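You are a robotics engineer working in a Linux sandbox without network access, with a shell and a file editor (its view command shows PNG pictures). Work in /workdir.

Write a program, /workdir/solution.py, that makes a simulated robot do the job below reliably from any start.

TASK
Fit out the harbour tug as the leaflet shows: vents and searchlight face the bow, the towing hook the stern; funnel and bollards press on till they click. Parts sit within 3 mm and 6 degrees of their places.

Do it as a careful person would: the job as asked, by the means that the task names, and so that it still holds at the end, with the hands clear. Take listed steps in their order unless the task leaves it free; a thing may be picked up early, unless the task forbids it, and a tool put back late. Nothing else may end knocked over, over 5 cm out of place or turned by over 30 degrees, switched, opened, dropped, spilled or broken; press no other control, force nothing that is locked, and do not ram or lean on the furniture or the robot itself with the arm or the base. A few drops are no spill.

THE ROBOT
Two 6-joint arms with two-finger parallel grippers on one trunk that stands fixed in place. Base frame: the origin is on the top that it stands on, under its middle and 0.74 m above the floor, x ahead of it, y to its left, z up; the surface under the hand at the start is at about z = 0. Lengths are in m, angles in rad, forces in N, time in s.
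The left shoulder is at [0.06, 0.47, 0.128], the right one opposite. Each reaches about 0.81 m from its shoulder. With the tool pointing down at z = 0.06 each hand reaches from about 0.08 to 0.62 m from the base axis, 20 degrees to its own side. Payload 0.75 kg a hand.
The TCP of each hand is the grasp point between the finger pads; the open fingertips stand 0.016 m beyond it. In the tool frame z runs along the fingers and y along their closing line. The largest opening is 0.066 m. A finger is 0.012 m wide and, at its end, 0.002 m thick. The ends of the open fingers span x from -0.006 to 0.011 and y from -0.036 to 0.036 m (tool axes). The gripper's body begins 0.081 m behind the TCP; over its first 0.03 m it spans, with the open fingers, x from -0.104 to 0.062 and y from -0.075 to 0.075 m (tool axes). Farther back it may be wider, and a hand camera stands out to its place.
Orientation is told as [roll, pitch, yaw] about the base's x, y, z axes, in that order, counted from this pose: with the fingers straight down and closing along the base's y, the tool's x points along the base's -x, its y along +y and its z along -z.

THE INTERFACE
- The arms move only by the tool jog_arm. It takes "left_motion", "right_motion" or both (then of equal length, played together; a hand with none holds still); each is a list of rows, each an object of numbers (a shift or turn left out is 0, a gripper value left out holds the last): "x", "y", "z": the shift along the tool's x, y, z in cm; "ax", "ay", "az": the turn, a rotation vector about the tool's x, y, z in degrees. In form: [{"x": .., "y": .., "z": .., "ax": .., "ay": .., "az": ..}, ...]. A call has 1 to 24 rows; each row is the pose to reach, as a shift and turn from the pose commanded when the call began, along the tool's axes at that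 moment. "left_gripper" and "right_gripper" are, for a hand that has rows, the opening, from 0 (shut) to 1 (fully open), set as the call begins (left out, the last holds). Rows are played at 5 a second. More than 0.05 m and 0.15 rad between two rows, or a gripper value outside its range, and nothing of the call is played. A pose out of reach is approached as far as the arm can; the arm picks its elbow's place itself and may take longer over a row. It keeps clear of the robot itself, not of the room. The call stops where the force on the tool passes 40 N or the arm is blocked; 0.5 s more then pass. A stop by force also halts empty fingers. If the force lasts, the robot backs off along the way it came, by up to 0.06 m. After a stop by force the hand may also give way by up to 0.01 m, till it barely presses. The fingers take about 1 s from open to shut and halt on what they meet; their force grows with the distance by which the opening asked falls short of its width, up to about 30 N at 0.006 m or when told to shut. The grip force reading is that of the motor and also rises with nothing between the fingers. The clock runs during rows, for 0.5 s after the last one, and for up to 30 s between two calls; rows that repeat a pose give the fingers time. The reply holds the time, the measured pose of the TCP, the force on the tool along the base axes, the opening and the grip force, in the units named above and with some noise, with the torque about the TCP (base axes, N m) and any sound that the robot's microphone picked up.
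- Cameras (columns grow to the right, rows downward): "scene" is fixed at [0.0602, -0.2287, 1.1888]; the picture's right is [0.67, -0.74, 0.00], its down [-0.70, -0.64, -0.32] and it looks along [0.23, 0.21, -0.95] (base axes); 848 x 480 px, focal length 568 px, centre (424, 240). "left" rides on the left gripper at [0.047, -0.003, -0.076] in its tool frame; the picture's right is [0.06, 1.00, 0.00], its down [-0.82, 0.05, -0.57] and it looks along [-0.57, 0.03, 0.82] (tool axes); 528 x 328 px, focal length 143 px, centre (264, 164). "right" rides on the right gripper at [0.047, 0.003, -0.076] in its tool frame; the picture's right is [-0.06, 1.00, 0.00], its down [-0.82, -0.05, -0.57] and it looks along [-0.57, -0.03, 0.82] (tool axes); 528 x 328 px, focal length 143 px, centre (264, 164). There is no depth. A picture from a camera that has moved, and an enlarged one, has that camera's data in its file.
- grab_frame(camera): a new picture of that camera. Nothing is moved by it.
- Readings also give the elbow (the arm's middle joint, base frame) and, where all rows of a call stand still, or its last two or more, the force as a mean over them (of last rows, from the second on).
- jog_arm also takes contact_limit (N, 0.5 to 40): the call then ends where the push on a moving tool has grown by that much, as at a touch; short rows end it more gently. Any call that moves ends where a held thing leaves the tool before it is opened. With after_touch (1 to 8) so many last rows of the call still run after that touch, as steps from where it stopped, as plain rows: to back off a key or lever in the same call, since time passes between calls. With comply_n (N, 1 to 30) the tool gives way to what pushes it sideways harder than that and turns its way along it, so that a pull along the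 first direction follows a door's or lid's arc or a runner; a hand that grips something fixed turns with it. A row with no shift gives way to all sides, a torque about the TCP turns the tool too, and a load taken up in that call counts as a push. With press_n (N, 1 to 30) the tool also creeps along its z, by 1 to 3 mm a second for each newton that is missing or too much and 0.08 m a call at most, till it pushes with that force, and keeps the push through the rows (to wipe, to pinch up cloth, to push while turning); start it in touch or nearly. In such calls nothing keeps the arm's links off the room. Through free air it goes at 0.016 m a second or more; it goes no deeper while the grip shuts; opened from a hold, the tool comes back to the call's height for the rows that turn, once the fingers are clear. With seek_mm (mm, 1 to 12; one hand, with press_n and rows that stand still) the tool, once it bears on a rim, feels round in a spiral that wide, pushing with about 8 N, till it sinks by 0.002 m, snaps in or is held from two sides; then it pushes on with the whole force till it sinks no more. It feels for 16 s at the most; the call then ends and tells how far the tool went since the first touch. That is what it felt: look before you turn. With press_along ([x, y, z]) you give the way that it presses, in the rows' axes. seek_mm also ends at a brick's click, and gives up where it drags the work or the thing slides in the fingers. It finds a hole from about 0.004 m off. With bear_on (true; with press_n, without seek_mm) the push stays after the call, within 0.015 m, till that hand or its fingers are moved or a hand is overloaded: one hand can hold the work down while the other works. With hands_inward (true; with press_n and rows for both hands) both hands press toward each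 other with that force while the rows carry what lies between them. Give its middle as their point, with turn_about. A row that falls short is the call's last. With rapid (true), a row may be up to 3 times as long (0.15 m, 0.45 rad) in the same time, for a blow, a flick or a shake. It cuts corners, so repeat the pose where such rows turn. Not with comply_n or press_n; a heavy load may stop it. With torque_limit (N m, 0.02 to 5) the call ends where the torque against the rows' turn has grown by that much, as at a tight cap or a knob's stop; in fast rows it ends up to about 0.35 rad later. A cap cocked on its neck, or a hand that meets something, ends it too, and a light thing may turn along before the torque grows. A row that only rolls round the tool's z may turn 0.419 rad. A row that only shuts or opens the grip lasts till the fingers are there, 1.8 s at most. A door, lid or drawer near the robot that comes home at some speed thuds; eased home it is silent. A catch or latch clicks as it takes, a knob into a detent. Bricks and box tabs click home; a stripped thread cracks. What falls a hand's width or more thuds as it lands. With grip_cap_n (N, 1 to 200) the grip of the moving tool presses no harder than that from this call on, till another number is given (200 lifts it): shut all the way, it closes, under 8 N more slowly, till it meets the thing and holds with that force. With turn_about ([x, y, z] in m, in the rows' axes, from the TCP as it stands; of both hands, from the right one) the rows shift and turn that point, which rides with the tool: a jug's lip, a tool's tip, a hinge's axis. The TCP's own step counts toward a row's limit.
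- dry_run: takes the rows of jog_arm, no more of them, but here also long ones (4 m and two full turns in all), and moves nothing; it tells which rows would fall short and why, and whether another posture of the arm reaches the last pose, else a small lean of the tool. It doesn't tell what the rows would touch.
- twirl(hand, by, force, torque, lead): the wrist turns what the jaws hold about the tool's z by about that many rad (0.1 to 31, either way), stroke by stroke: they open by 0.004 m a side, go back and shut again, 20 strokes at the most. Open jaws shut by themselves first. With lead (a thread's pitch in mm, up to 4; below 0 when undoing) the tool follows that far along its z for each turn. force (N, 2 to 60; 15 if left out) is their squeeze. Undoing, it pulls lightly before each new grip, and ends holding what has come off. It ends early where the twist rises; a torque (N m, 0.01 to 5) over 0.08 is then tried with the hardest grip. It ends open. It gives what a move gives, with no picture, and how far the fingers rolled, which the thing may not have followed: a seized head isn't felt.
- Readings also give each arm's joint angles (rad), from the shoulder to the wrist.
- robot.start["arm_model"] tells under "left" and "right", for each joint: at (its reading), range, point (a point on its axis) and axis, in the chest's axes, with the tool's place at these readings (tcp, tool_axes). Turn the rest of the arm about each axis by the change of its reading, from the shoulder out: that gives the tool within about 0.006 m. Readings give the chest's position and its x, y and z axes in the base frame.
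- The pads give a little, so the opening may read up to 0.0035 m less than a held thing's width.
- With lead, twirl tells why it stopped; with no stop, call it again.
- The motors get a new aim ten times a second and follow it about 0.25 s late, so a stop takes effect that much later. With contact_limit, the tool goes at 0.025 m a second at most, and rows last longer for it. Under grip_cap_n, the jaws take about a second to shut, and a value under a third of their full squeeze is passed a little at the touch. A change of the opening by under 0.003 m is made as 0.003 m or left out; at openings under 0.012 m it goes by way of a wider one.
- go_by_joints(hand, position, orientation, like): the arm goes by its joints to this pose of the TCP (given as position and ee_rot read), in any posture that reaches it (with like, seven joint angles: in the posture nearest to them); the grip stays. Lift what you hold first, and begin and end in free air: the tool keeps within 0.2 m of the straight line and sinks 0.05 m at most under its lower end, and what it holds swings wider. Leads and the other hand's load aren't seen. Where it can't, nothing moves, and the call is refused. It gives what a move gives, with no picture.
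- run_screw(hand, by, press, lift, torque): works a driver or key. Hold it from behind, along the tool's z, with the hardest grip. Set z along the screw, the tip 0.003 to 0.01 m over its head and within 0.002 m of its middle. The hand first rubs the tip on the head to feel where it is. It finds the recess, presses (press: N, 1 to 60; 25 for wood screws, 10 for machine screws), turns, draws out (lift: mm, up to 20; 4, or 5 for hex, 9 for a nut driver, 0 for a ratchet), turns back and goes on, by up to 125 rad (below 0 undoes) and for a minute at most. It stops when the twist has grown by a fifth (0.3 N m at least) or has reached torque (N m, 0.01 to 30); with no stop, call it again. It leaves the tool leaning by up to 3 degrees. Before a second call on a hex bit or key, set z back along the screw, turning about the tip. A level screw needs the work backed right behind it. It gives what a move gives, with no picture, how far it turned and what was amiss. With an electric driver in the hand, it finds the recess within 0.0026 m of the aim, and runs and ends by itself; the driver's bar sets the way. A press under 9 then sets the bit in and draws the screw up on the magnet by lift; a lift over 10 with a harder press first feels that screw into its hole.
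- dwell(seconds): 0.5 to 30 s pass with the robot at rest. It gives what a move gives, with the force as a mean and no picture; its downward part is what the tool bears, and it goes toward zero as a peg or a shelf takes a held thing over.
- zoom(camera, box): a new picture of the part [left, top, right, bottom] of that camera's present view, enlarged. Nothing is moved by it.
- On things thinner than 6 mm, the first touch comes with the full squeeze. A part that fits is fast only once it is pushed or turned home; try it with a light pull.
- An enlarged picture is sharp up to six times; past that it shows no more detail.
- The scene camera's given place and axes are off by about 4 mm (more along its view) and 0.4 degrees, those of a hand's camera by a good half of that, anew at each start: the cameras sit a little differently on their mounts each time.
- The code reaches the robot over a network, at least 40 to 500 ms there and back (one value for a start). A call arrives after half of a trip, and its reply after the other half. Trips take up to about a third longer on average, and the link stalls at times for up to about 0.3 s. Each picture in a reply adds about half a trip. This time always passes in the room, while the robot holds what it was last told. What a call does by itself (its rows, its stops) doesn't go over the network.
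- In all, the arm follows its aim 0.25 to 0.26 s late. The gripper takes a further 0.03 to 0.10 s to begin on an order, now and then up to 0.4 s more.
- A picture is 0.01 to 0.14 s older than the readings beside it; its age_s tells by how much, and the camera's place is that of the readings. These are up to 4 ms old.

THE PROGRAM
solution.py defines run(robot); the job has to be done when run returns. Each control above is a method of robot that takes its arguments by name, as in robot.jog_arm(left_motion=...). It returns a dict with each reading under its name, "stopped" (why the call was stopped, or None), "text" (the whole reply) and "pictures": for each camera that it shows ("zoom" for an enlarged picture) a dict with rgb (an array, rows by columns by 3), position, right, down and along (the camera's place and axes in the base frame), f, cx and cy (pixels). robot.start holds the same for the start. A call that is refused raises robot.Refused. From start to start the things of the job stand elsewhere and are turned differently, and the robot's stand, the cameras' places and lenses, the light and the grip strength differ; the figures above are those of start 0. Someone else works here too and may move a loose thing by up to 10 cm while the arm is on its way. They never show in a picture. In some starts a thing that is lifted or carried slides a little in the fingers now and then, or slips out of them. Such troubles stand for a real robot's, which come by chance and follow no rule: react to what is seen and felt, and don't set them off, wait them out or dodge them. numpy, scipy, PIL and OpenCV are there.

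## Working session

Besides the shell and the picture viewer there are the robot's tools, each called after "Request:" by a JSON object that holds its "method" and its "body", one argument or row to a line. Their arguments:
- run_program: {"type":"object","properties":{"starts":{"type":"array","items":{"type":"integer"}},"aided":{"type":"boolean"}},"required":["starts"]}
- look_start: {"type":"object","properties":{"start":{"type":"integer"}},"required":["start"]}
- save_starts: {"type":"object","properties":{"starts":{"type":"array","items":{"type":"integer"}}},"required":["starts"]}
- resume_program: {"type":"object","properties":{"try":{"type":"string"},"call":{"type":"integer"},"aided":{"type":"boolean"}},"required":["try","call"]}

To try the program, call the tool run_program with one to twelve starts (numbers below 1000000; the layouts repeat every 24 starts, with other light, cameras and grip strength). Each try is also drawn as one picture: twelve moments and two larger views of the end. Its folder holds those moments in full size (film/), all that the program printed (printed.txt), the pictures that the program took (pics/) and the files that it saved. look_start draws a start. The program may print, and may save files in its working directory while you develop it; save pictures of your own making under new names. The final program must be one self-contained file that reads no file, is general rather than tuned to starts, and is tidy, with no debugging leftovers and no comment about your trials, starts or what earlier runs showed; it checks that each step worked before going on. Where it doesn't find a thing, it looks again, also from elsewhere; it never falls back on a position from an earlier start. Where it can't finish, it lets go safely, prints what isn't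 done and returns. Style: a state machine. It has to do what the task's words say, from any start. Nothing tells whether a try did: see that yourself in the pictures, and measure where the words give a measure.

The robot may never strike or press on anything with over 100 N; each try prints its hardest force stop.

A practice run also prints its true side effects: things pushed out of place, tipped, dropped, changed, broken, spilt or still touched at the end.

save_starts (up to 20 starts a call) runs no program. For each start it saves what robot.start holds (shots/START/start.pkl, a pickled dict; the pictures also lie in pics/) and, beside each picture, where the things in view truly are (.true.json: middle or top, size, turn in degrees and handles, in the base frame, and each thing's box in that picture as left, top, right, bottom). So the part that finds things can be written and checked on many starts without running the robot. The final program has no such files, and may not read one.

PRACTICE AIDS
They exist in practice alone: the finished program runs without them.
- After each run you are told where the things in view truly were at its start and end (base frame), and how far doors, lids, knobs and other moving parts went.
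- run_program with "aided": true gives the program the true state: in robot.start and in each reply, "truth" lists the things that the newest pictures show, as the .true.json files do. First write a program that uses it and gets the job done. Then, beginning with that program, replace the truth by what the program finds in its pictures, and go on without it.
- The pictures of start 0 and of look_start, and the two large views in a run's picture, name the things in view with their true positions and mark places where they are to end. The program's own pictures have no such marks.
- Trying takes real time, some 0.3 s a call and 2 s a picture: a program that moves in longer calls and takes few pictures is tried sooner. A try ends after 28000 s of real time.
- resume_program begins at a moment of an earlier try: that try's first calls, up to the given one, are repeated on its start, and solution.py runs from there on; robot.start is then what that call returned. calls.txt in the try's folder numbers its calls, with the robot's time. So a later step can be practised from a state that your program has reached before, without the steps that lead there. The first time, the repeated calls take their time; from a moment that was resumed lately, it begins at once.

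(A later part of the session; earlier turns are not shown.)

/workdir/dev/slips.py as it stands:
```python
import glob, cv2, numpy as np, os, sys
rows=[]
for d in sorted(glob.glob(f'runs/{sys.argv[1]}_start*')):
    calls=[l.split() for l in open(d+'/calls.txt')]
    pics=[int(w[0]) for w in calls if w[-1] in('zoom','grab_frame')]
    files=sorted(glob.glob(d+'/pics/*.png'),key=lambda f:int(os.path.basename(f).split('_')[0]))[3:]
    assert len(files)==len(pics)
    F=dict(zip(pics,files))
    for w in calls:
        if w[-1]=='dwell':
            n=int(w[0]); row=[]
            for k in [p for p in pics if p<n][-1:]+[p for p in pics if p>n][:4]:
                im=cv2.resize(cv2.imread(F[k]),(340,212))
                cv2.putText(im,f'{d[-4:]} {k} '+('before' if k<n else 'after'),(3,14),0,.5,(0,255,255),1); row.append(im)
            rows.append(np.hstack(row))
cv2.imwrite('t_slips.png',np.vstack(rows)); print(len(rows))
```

Request:
{"method": "run_program", "body": {
  "starts": [2124,2125,2126,2127,2128,2129,2130,2131,2132,2133,2134,2135]
}}

```text
start 2124: the program ran to its end; ended at 1334 s after 907 calls; force stops 0; side effects: none; picture: runs/068_start2124/film.png
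truly, at the start (base frame, m): ballast weight middle [0.15, -0.06, 0.011], turned 86.0 degrees; drive motor middle [0.472, -0.003, 0.014], turned 143.0 degrees; battery pack middle [0.415, -0.286, 0.013], turned 146.0 degrees; radio receiver middle [0.263, -0.214, 0.011], turned 18.0 degrees; engine casing middle [0.356, 0.339, 0.023], turned -25.0 degrees; cowl vent middle [0.185, 0.289, 0.021], turned -29.0 degrees; cowl vent middle [0.224, -0.023, 0.021], turned 135.0 degrees; deckhouse middle [0.509, -0.144, 0.025], turned -26.0 degrees; wheelhouse middle [0.25, -0.297, 0.02], turned 176.0 degrees; wheelhouse roof middle [0.422, -0.423, 0.01], turned 172.0 degrees; tug searchlight middle [0.309, -0.249, 0.013], turned 8.0 degrees; mast middle [0.234, -0.096, 0.065], turned -9.0 degrees; anchor winch middle [0.111, -0.237, 0.015], turned -59.0 degrees; towing post middle [0.193, 0.226, 0.014], turned -131.0 degrees; lifeboat middle [0.291, 0.185, 0.013], turned -28.0 degrees; funnel middle [0.507, 0.178, 0.016], turned -147.0 degrees
truly, at the end (base frame, m): ballast weight middle [0.37, -0.012, 0.075], turned 90.0 degrees; radio receiver middle [0.37, -0.113, 0.075], turned -90.0 degrees; engine casing middle [0.37, 0.008, 0.087], turned -90.0 degrees; cowl vent middle [0.388, 0.031, 0.121], turned -91.0 degrees; cowl vent middle [0.352, 0.031, 0.121], turned -90.0 degrees; deckhouse middle [0.37, -0.092, 0.089], turned -90.0 degrees; wheelhouse middle [0.37, -0.108, 0.126], turned 90.0 degrees; wheelhouse roof middle [0.37, -0.108, 0.15], turned 90.0 degrees; tug searchlight middle [0.37, -0.108, 0.164], turned -90.0 degrees; mast middle [0.37, -0.16, 0.143], turned -90.0 degrees; anchor winch middle [0.37, -0.205, 0.093], turned -91.0 degrees; towing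 post middle [0.37, 0.074, 0.092], turned -90.0 degrees; lifeboat middle [0.37, 0.125, 0.091], turned -90.0 degrees; funnel middle [0.37, -0.012, 0.131], turned -172.0 degrees; deck bollard middle [0.333, 0.115, 0.089], turned -91.0 degrees; deck bollard middle [0.41, -0.172, 0.089], turned 153.0 degrees
The tug is fitted out.

start 2125: the program ran to its end; ended at 1298 s after 1027 calls; force stops 1, the hardest at 40 N; side effects: none; picture: runs/068_start2125/film.png
truly, at the start (base frame, m): ballast weight middle [0.036, -0.264, 0.011], turned 150.0 degrees; drive motor middle [0.228, 0.075, 0.014], turned 138.0 degrees; battery pack middle [0.49, -0.204, 0.013], turned -177.0 degrees; radio receiver middle [0.274, -0.529, 0.011], turned 19.0 degrees; engine casing middle [0.125, 0.115, 0.023], turned 74.0 degrees; cowl vent middle [0.32, 0.263, 0.021], turned -172.0 degrees; cowl vent middle [0.171, -0.15, 0.021], turned 101.0 degrees; deckhouse middle [0.426, -0.503, 0.025], turned 112.0 degrees; wheelhouse middle [0.049, -0.166, 0.02], turned 93.0 degrees; wheelhouse roof middle [0.522, -0.285, 0.01], turned -169.0 degrees; tug searchlight middle [0.191, -0.214, 0.013], turned 15.0 degrees; mast middle [0.534, -0.407, 0.065], turned -162.0 degrees; anchor winch middle [0.178, -0.387, 0.015], turned -17.0 degrees; towing post middle [0.518, 0.095, 0.014], turned -146.0 degrees; lifeboat middle [0.478, 0.041, 0.013], turned -5.0 degrees; funnel middle [0.288, 0.008, 0.016], turned -101.0 degrees
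truly, at the end (base frame, m): ballast weight middle [0.37, -0.113, 0.075], turned -90.0 degrees; drive motor middle [0.37, -0.07, 0.078], turned -90.0 degrees; battery pack middle [0.37, -0.172, 0.077], turned -90.0 degrees; engine casing middle [0.369, -0.092, 0.087], turned -90.0 degrees; cowl vent middle [0.351, -0.069, 0.121], turned -90.0 degrees; cowl vent middle [0.387, -0.068, 0.121], turned -90.0 degrees; deckhouse middle [0.37, -0.192, 0.089], turned -90.0 degrees; wheelhouse middle [0.37, -0.208, 0.126], turned -90.0 degrees; wheelhouse roof middle [0.37, -0.208, 0.15], turned -90.0 degrees; tug searchlight middle [0.371, -0.208, 0.164], turned -90.0 degrees; mast middle [0.37, -0.26, 0.143], turned 90.0 degrees; anchor winch middle [0.37, -0.305, 0.093], turned -89.0 degrees; towing post middle [0.37, -0.026, 0.092], turned -90.0 degrees; lifeboat middle [0.37, 0.025, 0.091], turned 90.0 degrees; funnel middle [0.369, -0.112, 0.131], turned -62.0 degrees; deck bollard middle [0.33, -0.272, 0.089], turned -11.0 degrees
The tug is fitted out.

start 2126: the program ran to its end; ended at 1473 s after 871 calls; force stops 0; side effects: none; picture: runs/068_start2126/film.png
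truly, at the start (base frame, m): ballast weight middle [0.245, 0.342, 0.011], turned 33.0 degrees; drive motor middle [0.247, 0.157, 0.014], turned 3.0 degrees; battery pack middle [0.295, -0.201, 0.013], turned 86.0 degrees; radio receiver middle [0.15, -0.05, 0.011], turned 81.0 degrees; engine casing middle [0.121, 0.302, 0.023], turned 97.0 degrees; cowl vent middle [0.441, 0.233, 0.021], turned 131.0 degrees; cowl vent middle [0.15, 0.183, 0.021], turned 39.0 degrees; deckhouse middle [0.273, -0.337, 0.025], turned 89.0 degrees; wheelhouse middle [0.26, 0.057, 0.02], turned -132.0 degrees; wheelhouse roof middle [0.64, -0.238, 0.01], turned -129.0 degrees; tug searchlight middle [0.086, -0.081, 0.013], turned -22.0 degrees; mast middle [0.472, -0.3, 0.065], turned -97.0 degrees; anchor winch middle [0.0, -0.207, 0.015], turned -63.0 degrees; towing post middle [0.314, 0.249, 0.014], turned 126.0 degrees; lifeboat middle [0.484, 0.125, 0.013], turned 97.0 degrees; funnel middle [0.476, -0.121, 0.016], turned -165.0 degrees
truly, at the end (base frame, m): drive motor middle [0.37, 0.029, 0.078], turned 90.0 degrees; radio receiver middle [0.37, -0.114, 0.075], turned -90.0 degrees; engine casing middle [0.37, 0.009, 0.087], turned -89.0 degrees; cowl vent middle [0.388, 0.032, 0.121], turned -89.0 degrees; cowl vent middle [0.352, 0.032, 0.121], turned -89.0 degrees; deckhouse middle [0.37, -0.093, 0.089], turned -90.0 degrees; wheelhouse middle [0.37, -0.109, 0.126], turned 89.0 degrees; wheelhouse roof middle [0.37, -0.109, 0.15], turned -91.0 degrees; tug searchlight middle [0.37, -0.109, 0.164], turned -91.0 degrees; mast middle [0.37, -0.16, 0.143], turned 90.0 degrees; anchor winch middle [0.37, -0.205, 0.093], turned 90.0 degrees; towing post middle [0.37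, 0.074, 0.092], turned -88.0 degrees; lifeboat middle [0.37, 0.125, 0.091], turned -90.0 degrees; funnel middle [0.37, -0.011, 0.131], turned -139.0 degrees; deck bollard middle [0.41, -0.172, 0.089], turned -172.0 degrees; deck bollard middle [0.33, -0.172, 0.089], turned -32.0 degrees
The tug is fitted out.

start 2127: the program ran to its end; ended at 1069 s after 827 calls; force stops 0; side effects: none; picture: runs/068_start2127/film.png
truly, at the start (base frame, m): ballast weight middle [0.247, 0.3, 0.011], turned -18.0 degrees; battery pack middle [0.253, 0.201, 0.013], turned 167.0 degrees; radio receiver middle [0.255, -0.31, 0.011], turned 92.0 degrees; engine casing middle [0.451, 0.073, 0.023], turned 102.0 degrees; cowl vent middle [0.433, 0.21, 0.021], turned 167.0 degrees; cowl vent middle [0.18, 0.286, 0.021], turned 90.0 degrees; deckhouse middle [0.325, -0.278, 0.025], turned 82.0 degrees; wheelhouse middle [0.045, -0.247, 0.02], turned 7.0 degrees; wheelhouse roof middle [0.199, -0.214, 0.01], turned -113.0 degrees; tug searchlight middle [0.13, -0.215, 0.013], turned 177.0 degrees; mast middle [0.17, -0.315, 0.065], turned -129.0 degrees; anchor winch middle [0.379, -0.377, 0.015], turned -104.0 degrees; towing post middle [0.167, 0.245, 0.014], turned 111.0 degrees; lifeboat middle [0.443, 0.261, 0.013], turned -177.0 degrees; funnel middle [0.165, 0.045, 0.016], turned 63.0 degrees; deck bollard middle [0.02, -0.186, 0.008], turned 115.0 degrees
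truly, at the end (base frame, m): ballast weight middle [0.32, 0.038, 0.075], turned 90.0 degrees; drive motor middle [0.32, 0.079, 0.078], turned 90.0 degrees; battery pack middle [0.32, -0.021, 0.077], turned 90.0 degrees; radio receiver middle [0.32, -0.063, 0.075], turned 90.0 degrees; engine casing middle [0.32, 0.058, 0.087], turned -90.0 degrees; cowl vent middle [0.301, 0.081, 0.121], turned -90.0 degrees; cowl vent middle [0.337, 0.081, 0.121], turned -90.0 degrees; deckhouse middle [0.319, -0.043, 0.089], turned -90.0 degrees; wheelhouse middle [0.319, -0.059, 0.126], turned -90.0 degrees; wheelhouse roof middle [0.32, -0.059, 0.15], turned -90.0 degrees; tug searchlight middle [0.32, -0.059, 0.164], turned -89.0 degrees; mast middle [0.32, -0.11, 0.143], turned 90.0 degrees; anchor winch middle [0.32, -0.155, 0.093], turned 90.0 degrees; towing post middle [0.32, 0.124, 0.092], turned -90.0 degrees; lifeboat middle [0.32, 0.175, 0.091], turned 90.0 degrees; funnel middle [0.32, 0.038, 0.131], turned -161.0 degrees
The tug is fitted out.

start 2128: the program ran to its end; ended at 1206 s after 775 calls; force stops 0; side effects: none; picture: runs/068_start2128/film.png
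truly, at the start (base frame, m): ballast weight middle [0.213, -0.066, 0.011], turned 11.0 degrees; drive motor middle [0.07, 0.15, 0.014], turned -20.0 degrees; battery pack middle [0.208, -0.202, 0.013], turned -18.0 degrees; radio receiver middle [0.208, 0.003, 0.011], turned 96.0 degrees; engine casing middle [0.335, 0.217, 0.023], turned -76.0 degrees; cowl vent middle [0.139, -0.132, 0.021], turned 123.0 degrees; cowl vent middle [0.459, 0.073, 0.021], turned -116.0 degrees; deckhouse middle [0.064, -0.225, 0.025], turned 154.0 degrees; wheelhouse middle [0.167, -0.287, 0.02], turned 126.0 degrees; wheelhouse roof middle [0.452, -0.144, 0.01], turned 15.0 degrees; tug searchlight middle [0.361, -0.392, 0.013], turned 49.0 degrees; mast middle [0.383, -0.328, 0.065], turned 67.0 degrees; anchor winch middle [0.093, -0.076, 0.015], turned -15.0 degrees; towing post middle [0.082, 0.031, 0.014], turned 9.0 degrees; lifeboat middle [0.204, 0.154, 0.013], turned -170.0 degrees; funnel middle [0.426, -0.054, 0.016], turned 117.0 degrees
truly, at the end (base frame, m): ballast weight middle [0.32, -0.013, 0.075], turned 90.0 degrees; drive motor middle [0.32, 0.029, 0.078], turned 90.0 degrees; radio receiver middle [0.32, -0.114, 0.075], turned -90.0 degrees; engine casing middle [0.32, 0.008, 0.087], turned -90.0 degrees; cowl vent middle [0.301, 0.031, 0.121], turned -90.0 degrees; cowl vent middle [0.337, 0.031, 0.121], turned -90.0 degrees; deckhouse middle [0.32, -0.093, 0.089], turned -90.0 degrees; wheelhouse middle [0.319, -0.108, 0.126], turned 90.0 degrees; wheelhouse roof middle [0.319, -0.108, 0.15], turned 90.0 degrees; tug searchlight middle [0.319, -0.108, 0.164], turned -91.0 degrees; mast middle [0.319, -0.16, 0.143], turned -90.0 degrees; anchor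 winch middle [0.32, -0.205, 0.093], turned -90.0 degrees; towing post middle [0.32, 0.074, 0.092], turned -90.0 degrees; lifeboat middle [0.32, 0.125, 0.091], turned 90.0 degrees; funnel middle [0.32, -0.012, 0.131], turned -161.0 degrees; deck bollard middle [0.357, 0.115, 0.089], turned -160.0 degrees
The tug is fitted out.

start 2129: the program ran to its end; ended at 1070 s after 785 calls; force stops 0; side effects: none; picture: runs/068_start2129/film.png
truly, at the start (base frame, m): ballast weight middle [0.194, -0.03, 0.011], turned -23.0 degrees; drive motor middle [0.1, 0.251, 0.014], turned -112.0 degrees; battery pack middle [0.451, -0.162, 0.013], turned -31.0 degrees; radio receiver middle [0.472, 0.028, 0.011], turned 78.0 degrees; engine casing middle [0.355, 0.265, 0.023], turned -74.0 degrees; cowl vent middle [0.408, 0.4, 0.021], turned 107.0 degrees; cowl vent middle [0.27, 0.264, 0.021], turned 155.0 degrees; deckhouse middle [0.462, -0.353, 0.025], turned -30.0 degrees; wheelhouse middle [0.158, -0.227, 0.02], turned 121.0 degrees; wheelhouse roof middle [0.141, -0.334, 0.01], turned 29.0 degrees; tug searchlight middle [0.448, -0.113, 0.013], turned 72.0 degrees; mast middle [0.249, -0.225, 0.065], turned 8.0 degrees; anchor winch middle [0.131, -0.132, 0.015], turned 171.0 degrees; towing post middle [0.477, -0.037, 0.014], turned 166.0 degrees; lifeboat middle [0.135, 0.336, 0.013], turned -154.0 degrees; funnel middle [0.438, 0.148, 0.016], turned -103.0 degrees
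truly, at the end (base frame, m): drive motor middle [0.32, 0.08, 0.078], turned -90.0 degrees; engine casing middle [0.32, 0.058, 0.087], turned -90.0 degrees; cowl vent middle [0.301, 0.081, 0.121], turned -89.0 degrees; cowl vent middle [0.338, 0.081, 0.121], turned -90.0 degrees; deckhouse middle [0.32, -0.043, 0.089], turned -90.0 degrees; wheelhouse middle [0.319, -0.058, 0.126], turned 90.0 degrees; wheelhouse roof middle [0.319, -0.058, 0.15], turned -90.0 degrees; tug searchlight middle [0.319, -0.059, 0.164], turned -90.0 degrees; mast middle [0.32, -0.11, 0.143], turned -90.0 degrees; anchor winch middle [0.32, -0.155, 0.093], turned 90.0 degrees; towing post middle [0.32, 0.124, 0.092], turned -90.0 degrees; lifeboat middle [0.32, 0.175, 0.091], turned -90.0 degrees; funnel middle [0.32, 0.038, 0.131], turned 43.0 degrees; deck bollard middle [0.28, -0.122, 0.089], turned -18.0 degrees; deck bollard middle [0.36, -0.122, 0.089], turned -154.0 degrees; deck bollard middle [0.283, 0.165, 0.089], turned 8.0 degrees
The tug is fitted out.

start 2130: the program ran to its end; ended at 1562 s after 1095 calls; force stops 0; side effects: none; picture: runs/068_start2130/film.png
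truly, at the start (base frame, m): ballast weight middle [0.14, 0.196, 0.011], turned -38.0 degrees; drive motor middle [0.256, 0.298, 0.014], turned -126.0 degrees; battery pack middle [0.51, 0.081, 0.013], turned -62.0 degrees; radio receiver middle [0.258, -0.041, 0.011], turned 31.0 degrees; engine casing middle [0.355, 0.314, 0.023], turned -21.0 degrees; cowl vent middle [0.258, 0.021, 0.021], turned 70.0 degrees; cowl vent middle [0.241, 0.438, 0.021], turned 165.0 degrees; deckhouse middle [0.16, -0.121, 0.025], turned -15.0 degrees; wheelhouse middle [0.261, 0.146, 0.02], turned -179.0 degrees; wheelhouse roof middle [0.252, -0.268, 0.01], turned 75.0 degrees; tug searchlight middle [0.221, 0.012, 0.013], turned -75.0 degrees; mast middle [0.113, -0.202, 0.065], turned 23.0 degrees; anchor winch middle [0.28, -0.137, 0.015], turned 121.0 degrees; towing post middle [0.198, 0.35, 0.014], turned -72.0 degrees; lifeboat middle [0.057, 0.333, 0.013], turned 156.0 degrees; funnel middle [0.5, 0.31, 0.016], turned 128.0 degrees
truly, at the end (base frame, m): engine casing middle [0.371, 0.109, 0.087], turned -90.0 degrees; cowl vent middle [0.352, 0.132, 0.121], turned -90.0 degrees; cowl vent middle [0.388, 0.132, 0.121], turned -90.0 degrees; deckhouse middle [0.37, 0.007, 0.089], turned -90.0 degrees; wheelhouse middle [0.37, -0.009, 0.126], turned 90.0 degrees; wheelhouse roof middle [0.37, -0.008, 0.15], turned 90.0 degrees; tug searchlight middle [0.37, -0.009, 0.164], turned -90.0 degrees; mast middle [0.37, -0.06, 0.143], turned 90.0 degrees; anchor winch middle [0.37, -0.105, 0.093], turned -90.0 degrees; towing post middle [0.37, 0.175, 0.092], turned -90.0 degrees; lifeboat middle [0.37, 0.225, 0.091], turned -90.0 degrees; funnel middle [0.371, 0.089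, 0.131], turned 89.0 degrees; deck bollard middle [0.407, 0.215, 0.089], turned -153.0 degrees; deck bollard middle [0.333, 0.215, 0.089], turned -2.0 degrees; deck bollard middle [0.41, -0.072, 0.089], turned -29.0 degrees; deck bollard middle [0.33, -0.072, 0.089], turned 130.0 degrees
The tug is fitted out.

start 2131: the program ran to its end; ended at 1154 s after 855 calls; force stops 0; side effects: none; picture: runs/068_start2131/film.png
truly, at the start (base frame, m): drive motor middle [0.158, -0.062, 0.014], turned 167.0 degrees; battery pack middle [0.196, -0.192, 0.013], turned 5.0 degrees; radio receiver middle [0.118, -0.139, 0.011], turned 135.0 degrees; engine casing middle [0.23, 0.36, 0.023], turned -165.0 degrees; cowl vent middle [0.225, 0.229, 0.021], turned -43.0 degrees; deckhouse middle [0.36, -0.476, 0.025], turned 96.0 degrees; wheelhouse middle [0.276, -0.473, 0.02], turned 18.0 degrees; wheelhouse roof middle [0.256, -0.066, 0.01], turned 132.0 degrees; tug searchlight middle [0.209, 0.026, 0.013], turned -115.0 degrees; mast middle [0.255, -0.359, 0.065], turned -122.0 degrees; anchor winch middle [0.201, -0.287, 0.015], turned -88.0 degrees; towing post middle [0.186, 0.122, 0.014], turned -62.0 degrees; lifeboat middle [0.492, -0.009, 0.013], turned 20.0 degrees; funnel middle [0.372, 0.306, 0.016], turned 57.0 degrees; deck bollard middle [0.187, -0.328, 0.008], turned 112.0 degrees; deck bollard middle [0.274, 0.104, 0.008], turned 20.0 degrees
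truly, at the end (base frame, m): engine casing middle [0.37, 0.008, 0.087], turned -90.0 degrees; cowl vent middle [0.352, 0.031, 0.121], turned -90.0 degrees; cowl vent middle [0.388, 0.031, 0.121], turned -90.0 degrees; deckhouse middle [0.369, -0.093, 0.089], turned -90.0 degrees; wheelhouse middle [0.369, -0.109, 0.126], turned 90.0 degrees; wheelhouse roof middle [0.37, -0.108, 0.15], turned -90.0 degrees; tug searchlight middle [0.37, -0.109, 0.164], turned -90.0 degrees; mast middle [0.37, -0.16, 0.143], turned 90.0 degrees; anchor winch middle [0.37, -0.205, 0.093], turned 90.0 degrees; towing post middle [0.37, 0.074, 0.092], turned -90.0 degrees; lifeboat middle [0.37, 0.125, 0.091], turned 90.0 degrees; funnel middle [0.37, -0.012, 0.131], turned 155.0 degrees; deck bollard middle [0.33, -0.172, 0.089], turned -10.0 degrees; deck bollard middle [0.407, 0.115, 0.089], turned -137.0 degrees; deck bollard middle [0.333, 0.115, 0.089], turned 46.0 degrees; deck bollard middle [0.41, -0.172, 0.089], turned 23.0 degrees
The tug is fitted out.

start 2132: the program ran to its end; ended at 1341 s after 815 calls; force stops 0; side effects: none; picture: runs/068_start2132/film.png
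truly, at the start (base frame, m): ballast weight middle [0.216, -0.062, 0.011], turned -172.0 degrees; drive motor middle [0.512, 0.156, 0.014], turned 160.0 degrees; battery pack middle [0.301, -0.152, 0.013], turned -3.0 degrees; radio receiver middle [0.256, 0.123, 0.011], turned 127.0 degrees; engine casing middle [0.388, 0.439, 0.023], turned 82.0 degrees; cowl vent middle [0.332, 0.264, 0.021], turned -149.0 degrees; cowl vent middle [0.085, 0.008, 0.021], turned -108.0 degrees; deckhouse middle [0.542, -0.308, 0.025], turned -46.0 degrees; wheelhouse middle [0.197, -0.334, 0.02], turned -142.0 degrees; wheelhouse roof middle [0.26, 0.029, 0.01], turned 105.0 degrees; tug searchlight middle [0.518, -0.197, 0.013], turned 23.0 degrees; mast middle [0.413, -0.33, 0.065], turned -73.0 degrees; anchor winch middle [0.03, -0.125, 0.015], turned -81.0 degrees; towing post middle [0.235, 0.441, 0.014], turned 10.0 degrees; lifeboat middle [0.557, 0.279, 0.013], turned -133.0 degrees; funnel middle [0.267, 0.225, 0.016], turned 8.0 degrees
truly, at the end (base frame, m): drive motor middle [0.37, 0.13, 0.078], turned 90.0 degrees; engine casing middle [0.37, 0.108, 0.087], turned -90.0 degrees; cowl vent middle [0.352, 0.131, 0.121], turned -90.0 degrees; cowl vent middle [0.387, 0.132, 0.121], turned -90.0 degrees; deckhouse middle [0.371, 0.008, 0.089], turned -90.0 degrees; wheelhouse middle [0.371, -0.009, 0.126], turned 90.0 degrees; wheelhouse roof middle [0.371, -0.009, 0.15], turned 90.0 degrees; tug searchlight middle [0.371, -0.009, 0.164], turned -89.0 degrees; mast middle [0.37, -0.06, 0.143], turned -90.0 degrees; anchor winch middle [0.37, -0.105, 0.093], turned -89.0 degrees; towing post middle [0.37, 0.174, 0.092], turned -90.0 degrees; lifeboat middle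 [0.37, 0.225, 0.091], turned 90.0 degrees; funnel middle [0.37, 0.088, 0.131], turned 136.0 degrees; deck bollard middle [0.33, -0.072, 0.089], turned -14.0 degrees; deck bollard middle [0.407, 0.215, 0.089], turned -172.0 degrees; deck bollard middle [0.333, 0.215, 0.089], turned 165.0 degrees
The tug is fitted out.

start 2133: the program ran to its end; ended at 1157 s after 823 calls; force stops 0; side effects: none; picture: runs/068_start2133/film.png
truly, at the start (base frame, m): ballast weight middle [0.181, 0.107, 0.011], turned 39.0 degrees; drive motor middle [0.466, 0.267, 0.014], turned 175.0 degrees; battery pack middle [0.506, -0.098, 0.013], turned -120.0 degrees; radio receiver middle [0.227, -0.015, 0.011], turned 16.0 degrees; engine casing middle [0.332, 0.342, 0.023], turned -40.0 degrees; cowl vent middle [0.055, 0.23, 0.021], turned -136.0 degrees; cowl vent middle [0.223, 0.354, 0.021], turned -167.0 degrees; deckhouse middle [0.058, -0.254, 0.025], turned -179.0 degrees; wheelhouse middle [0.271, -0.125, 0.02], turned -80.0 degrees; wheelhouse roof middle [0.538, -0.252, 0.01], turned -162.0 degrees; tug searchlight middle [0.269, -0.26, 0.013], turned -74.0 degrees; mast middle [0.527, 0.078, 0.065], turned -34.0 degrees; anchor winch middle [0.36, -0.29, 0.015], turned 27.0 degrees; towing post middle [0.131, 0.191, 0.014], turned -139.0 degrees; lifeboat middle [0.558, 0.382, 0.013], turned 33.0 degrees; funnel middle [0.275, 0.1, 0.016], turned -94.0 degrees
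truly, at the end (base frame, m): ballast weight middle [0.37, 0.088, 0.075], turned -90.0 degrees; drive motor middle [0.37, 0.13, 0.078], turned -90.0 degrees; battery pack middle [0.37, 0.029, 0.077], turned -90.0 degrees; engine casing middle [0.37, 0.108, 0.087], turned -90.0 degrees; cowl vent middle [0.388, 0.131, 0.121], turned -90.0 degrees; cowl vent middle [0.352, 0.131, 0.121], turned -90.0 degrees; deckhouse middle [0.37, 0.007, 0.089], turned -90.0 degrees; wheelhouse middle [0.369, -0.009, 0.126], turned -90.0 degrees; wheelhouse roof middle [0.37, -0.009, 0.15], turned -90.0 degrees; tug searchlight middle [0.37, -0.009, 0.164], turned -90.0 degrees; mast middle [0.37, -0.06, 0.143], turned 90.0 degrees; anchor winch middle [0.37, -0.105, 0.093], turned -90.0 degrees; towing post middle [0.37, 0.174, 0.092], turned -89.0 degrees; lifeboat middle [0.37, 0.225, 0.091], turned -90.0 degrees; funnel middle [0.37, 0.088, 0.131], turned 72.0 degrees; deck bollard middle [0.333, 0.215, 0.089], turned 126.0 degrees
The tug is fitted out.

start 2134: the program ran to its end; ended at 1170 s after 883 calls; force stops 0; side effects: none; picture: runs/068_start2134/film.png
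truly, at the start (base frame, m): ballast weight middle [0.342, 0.27, 0.011], turned 122.0 degrees; drive motor middle [0.273, -0.01, 0.014], turned 177.0 degrees; battery pack middle [0.092, -0.245, 0.013], turned 52.0 degrees; radio receiver middle [0.205, -0.154, 0.011], turned 60.0 degrees; engine casing middle [0.349, 0.41, 0.023], turned 98.0 degrees; cowl vent middle [0.282, 0.287, 0.021], turned 173.0 degrees; cowl vent middle [0.293, 0.107, 0.021], turned -68.0 degrees; deckhouse middle [0.594, -0.337, 0.025], turned 15.0 degrees; wheelhouse middle [0.189, -0.094, 0.02], turned 83.0 degrees; wheelhouse roof middle [0.353, -0.314, 0.01], turned 84.0 degrees; tug searchlight middle [0.05, -0.303, 0.013], turned -167.0 degrees; mast middle [0.467, -0.171, 0.065], turned -13.0 degrees; anchor winch middle [0.332, -0.245, 0.015], turned -122.0 degrees; towing post middle [0.204, 0.154, 0.014], turned -82.0 degrees; lifeboat middle [0.472, 0.3, 0.013], turned 79.0 degrees; funnel middle [0.475, 0.156, 0.016], turned 67.0 degrees
truly, at the end (base frame, m): engine casing middle [0.37, 0.058, 0.087], turned -90.0 degrees; cowl vent middle [0.388, 0.081, 0.121], turned -90.0 degrees; cowl vent middle [0.352, 0.081, 0.121], turned -90.0 degrees; deckhouse middle [0.37, -0.043, 0.089], turned -90.0 degrees; wheelhouse middle [0.37, -0.059, 0.126], turned -90.0 degrees; wheelhouse roof middle [0.37, -0.059, 0.15], turned -90.0 degrees; tug searchlight middle [0.37, -0.059, 0.164], turned -91.0 degrees; mast middle [0.37, -0.11, 0.143], turned 90.0 degrees; anchor winch middle [0.37, -0.155, 0.093], turned 90.0 degrees; towing post middle [0.37, 0.124, 0.092], turned -91.0 degrees; lifeboat middle [0.37, 0.175, 0.091], turned -90.0 degrees; funnel middle [0.37, 0.038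, 0.131], turned -148.0 degrees; deck bollard middle [0.333, 0.165, 0.089], turned 24.0 degrees; deck bollard middle [0.33, -0.122, 0.089], turned -93.0 degrees; deck bollard middle [0.407, 0.165, 0.089], turned -175.0 degrees; deck bollard middle [0.41, -0.122, 0.089], turned -132.0 degrees
The tug is fitted out.

start 2135: the program ran to its end; ended at 1192 s after 903 calls; force stops 0; side effects: none; picture: runs/068_start2135/film.png
truly, at the start (base frame, m): ballast weight middle [0.396, 0.364, 0.011], turned 72.0 degrees; drive motor middle [0.203, 0.385, 0.014], turned 116.0 degrees; battery pack middle [0.368, -0.314, 0.013], turned 116.0 degrees; radio receiver middle [0.236, 0.139, 0.011], turned 42.0 degrees; engine casing middle [0.308, 0.493, 0.023], turned -174.0 degrees; cowl vent middle [0.147, 0.195, 0.021], turned 139.0 degrees; cowl vent middle [0.279, 0.095, 0.021], turned -63.0 degrees; deckhouse middle [0.563, -0.254, 0.025], turned -176.0 degrees; wheelhouse middle [0.169, -0.131, 0.02], turned -32.0 degrees; wheelhouse roof middle [0.491, -0.01, 0.01], turned 97.0 degrees; tug searchlight middle [0.229, -0.14, 0.013], turned 63.0 degrees; mast middle [0.472, -0.157, 0.065], turned -146.0 degrees; anchor winch middle [0.334, -0.261, 0.015], turned -121.0 degrees; funnel middle [0.164, 0.104, 0.016], turned 1.0 degrees; deck bollard middle [0.263, 0.224, 0.008], turned -117.0 degrees; deck bollard middle [0.247, -0.069, 0.008], turned 151.0 degrees
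truly, at the end (base frame, m): engine casing middle [0.369, 0.158, 0.087], turned -90.0 degrees; cowl vent middle [0.387, 0.181, 0.121], turned -90.0 degrees; cowl vent middle [0.352, 0.181, 0.121], turned -90.0 degrees; deckhouse middle [0.37, 0.058, 0.089], turned -90.0 degrees; wheelhouse middle [0.37, 0.042, 0.126], turned 90.0 degrees; wheelhouse roof middle [0.371, 0.042, 0.15], turned 90.0 degrees; tug searchlight middle [0.37, 0.042, 0.164], turned -89.0 degrees; mast middle [0.37, -0.01, 0.143], turned 90.0 degrees; anchor winch middle [0.37, -0.055, 0.093], turned -90.0 degrees; towing post middle [0.37, 0.225, 0.092], turned -91.0 degrees; lifeboat middle [0.37, 0.275, 0.091], turned 90.0 degrees; funnel middle [0.37, 0.138, 0.131], turned 75.0 degrees; deck bollard middle [0.41, -0.022, 0.089], turned 157.0 degrees; deck bollard middle [0.407, 0.265, 0.089], turned -157.0 degrees; deck bollard middle [0.333, 0.265, 0.089], turned 170.0 degrees; deck bollard middle [0.33, -0.022, 0.089], turned -171.0 degrees
The tug is fitted out.
```

```bash
cd /workdir && cmp solution.py /tmp/solution_067.py && cmp solution.py runs/068_start2135/solution.py && echo same; grep -c dwell runs/06[78]_*/calls.txt | grep -v ":0"; python3 - <<'E'
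import glob,cv2,numpy as np
ims=[]
for d in sorted(glob.glob('runs/06[78]_start*')):
    im=cv2.imread(sorted(glob.glob(d+'/film/11_*.png'))[0])
    hsv=cv2.cvtColor(im,cv2.COLOR_BGR2HSV); m=((hsv[...,0]>10)&(hsv[...,0]<28)&(hsv[...,1]>95)&(hsv[...,2]>90)).astype(np.uint8)
    m[:,:170]=0; m[:,470:]=0; m[260:]=0; m[:110]=0
    m=cv2.morphologyEx(m,cv2.MORPH_CLOSE,np.ones((7,7)))
    n,l,s,c=cv2.connectedComponentsWithStats(m); k=1+s[1:,4].argmax(); x,y=c[k]
    crop=cv2.getRectSubPix(im,(170,100),(float(x),float(y-6))); crop=cv2.resize(crop,(476,280),interpolation=cv2.INTER_CUBIC)
    cv2.putText(crop,d[-4:],(3,16),0,.6,(0,255,255),2); ims.append(crop)
print(im.shape)
cv2.imwrite('t_end.png',np.vstack([np.hstack(ims[i:i+4]) for i in range(0,24,4)]))
E
```

```text
same
runs/067_start2116/calls.txt:1
runs/068_start2131/calls.txt:1
runs/068_start2134/calls.txt:1
runs/068_start2135/calls.txt:1
(400, 640, 3)
```

View /workdir/t_end.png

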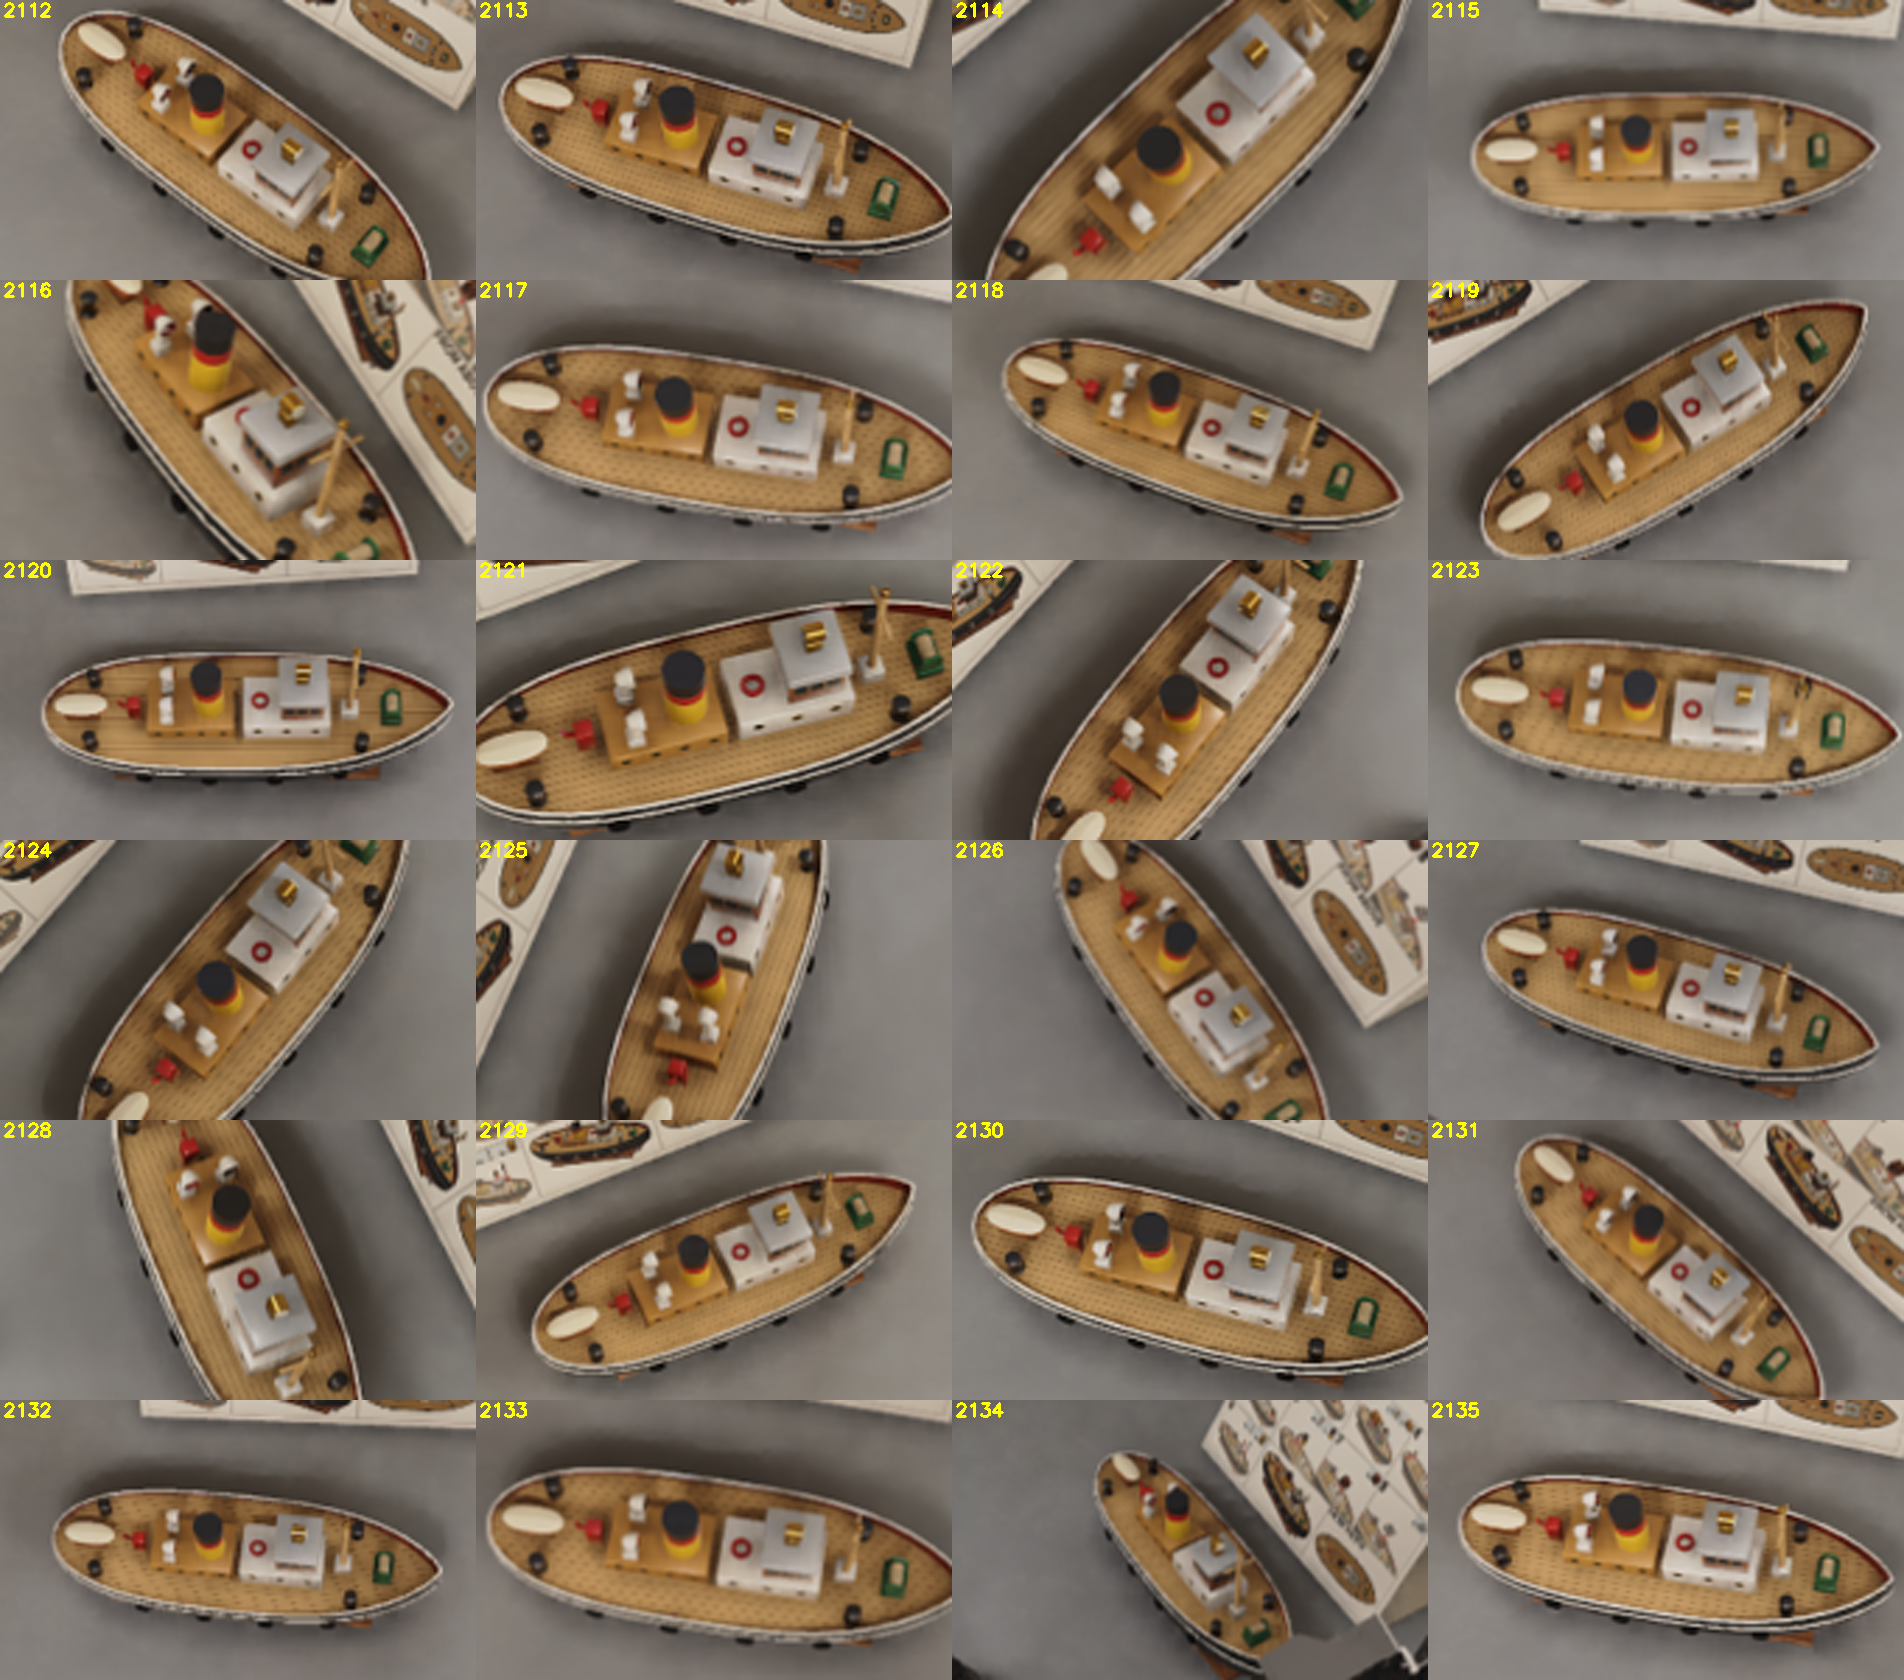

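```bash
cd /workdir && python3 - <<'E'
import glob,cv2,numpy as np,os
ims=[]
for s in (2114,2124,2125,2126,2128):
    d=glob.glob(f'runs/06[78]_start{s}')[0]
    im=cv2.imread(sorted(glob.glob(d+'/film/11_*.png'))[0])
    hsv=cv2.cvtColor(im,cv2.COLOR_BGR2HSV); m=((hsv[...,0]>10)&(hsv[...,0]<28)&(hsv[...,1]>95)&(hsv[...,2]>90)).astype(np.uint8)
    m[:,:170]=0; m[:,470:]=0; m[260:]=0; m[:110]=0
    m=cv2.morphologyEx(m,cv2.MORPH_CLOSE,np.ones((7,7)))
    n,l,st,c=cv2.connectedComponentsWithStats(m); k=1+st[1:,4].argmax(); x,y=c[k]
    crop=cv2.resize(cv2.getRectSubPix(im,(170,170),(float(x),float(y-4))),(380,380),interpolation=cv2.INTER_CUBIC)
    cv2.putText(crop,d[-4:],(3,16),0,.6,(0,255,255),2); ims.append(crop)
cv2.imwrite('t_end2.png',np.hstack(ims))
ims=[]
for d in sorted(glob.glob('runs/06[78]_start*')):
    calls=[l.split() for l in open(d+'/calls.txt')]
    pics=[int(w[0]) for w in calls if w[-1] in('zoom','grab_frame')]
    files=sorted(glob.glob(d+'/pics/*.png'),key=lambda f:int(os.path.basename(f).split('_')[0]))[3:]
    F=dict(zip(pics,files)); code=''.join({'zoom':'z','grab_frame':'g'}.get(w[-1],'j') for w in calls)
    import re
    m=next(m for m in re.finditer(r'(?<=j)zz(j{0,3}zz){4}',code) if m.start()>110)
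    im=cv2.resize(cv2.imread(F[m.end()-1]),(476,296)); cv2.putText(im,d[-4:],(3,16),0,.6,(0,255,255),2); ims.append(im)
cv2.imwrite('t_bays.png',np.vstack([np.hstack(ims[i:i+4]) for i in range(0,24,4)]))
E
python3 dev/slips.py "06[78]"
```

```text
4
```

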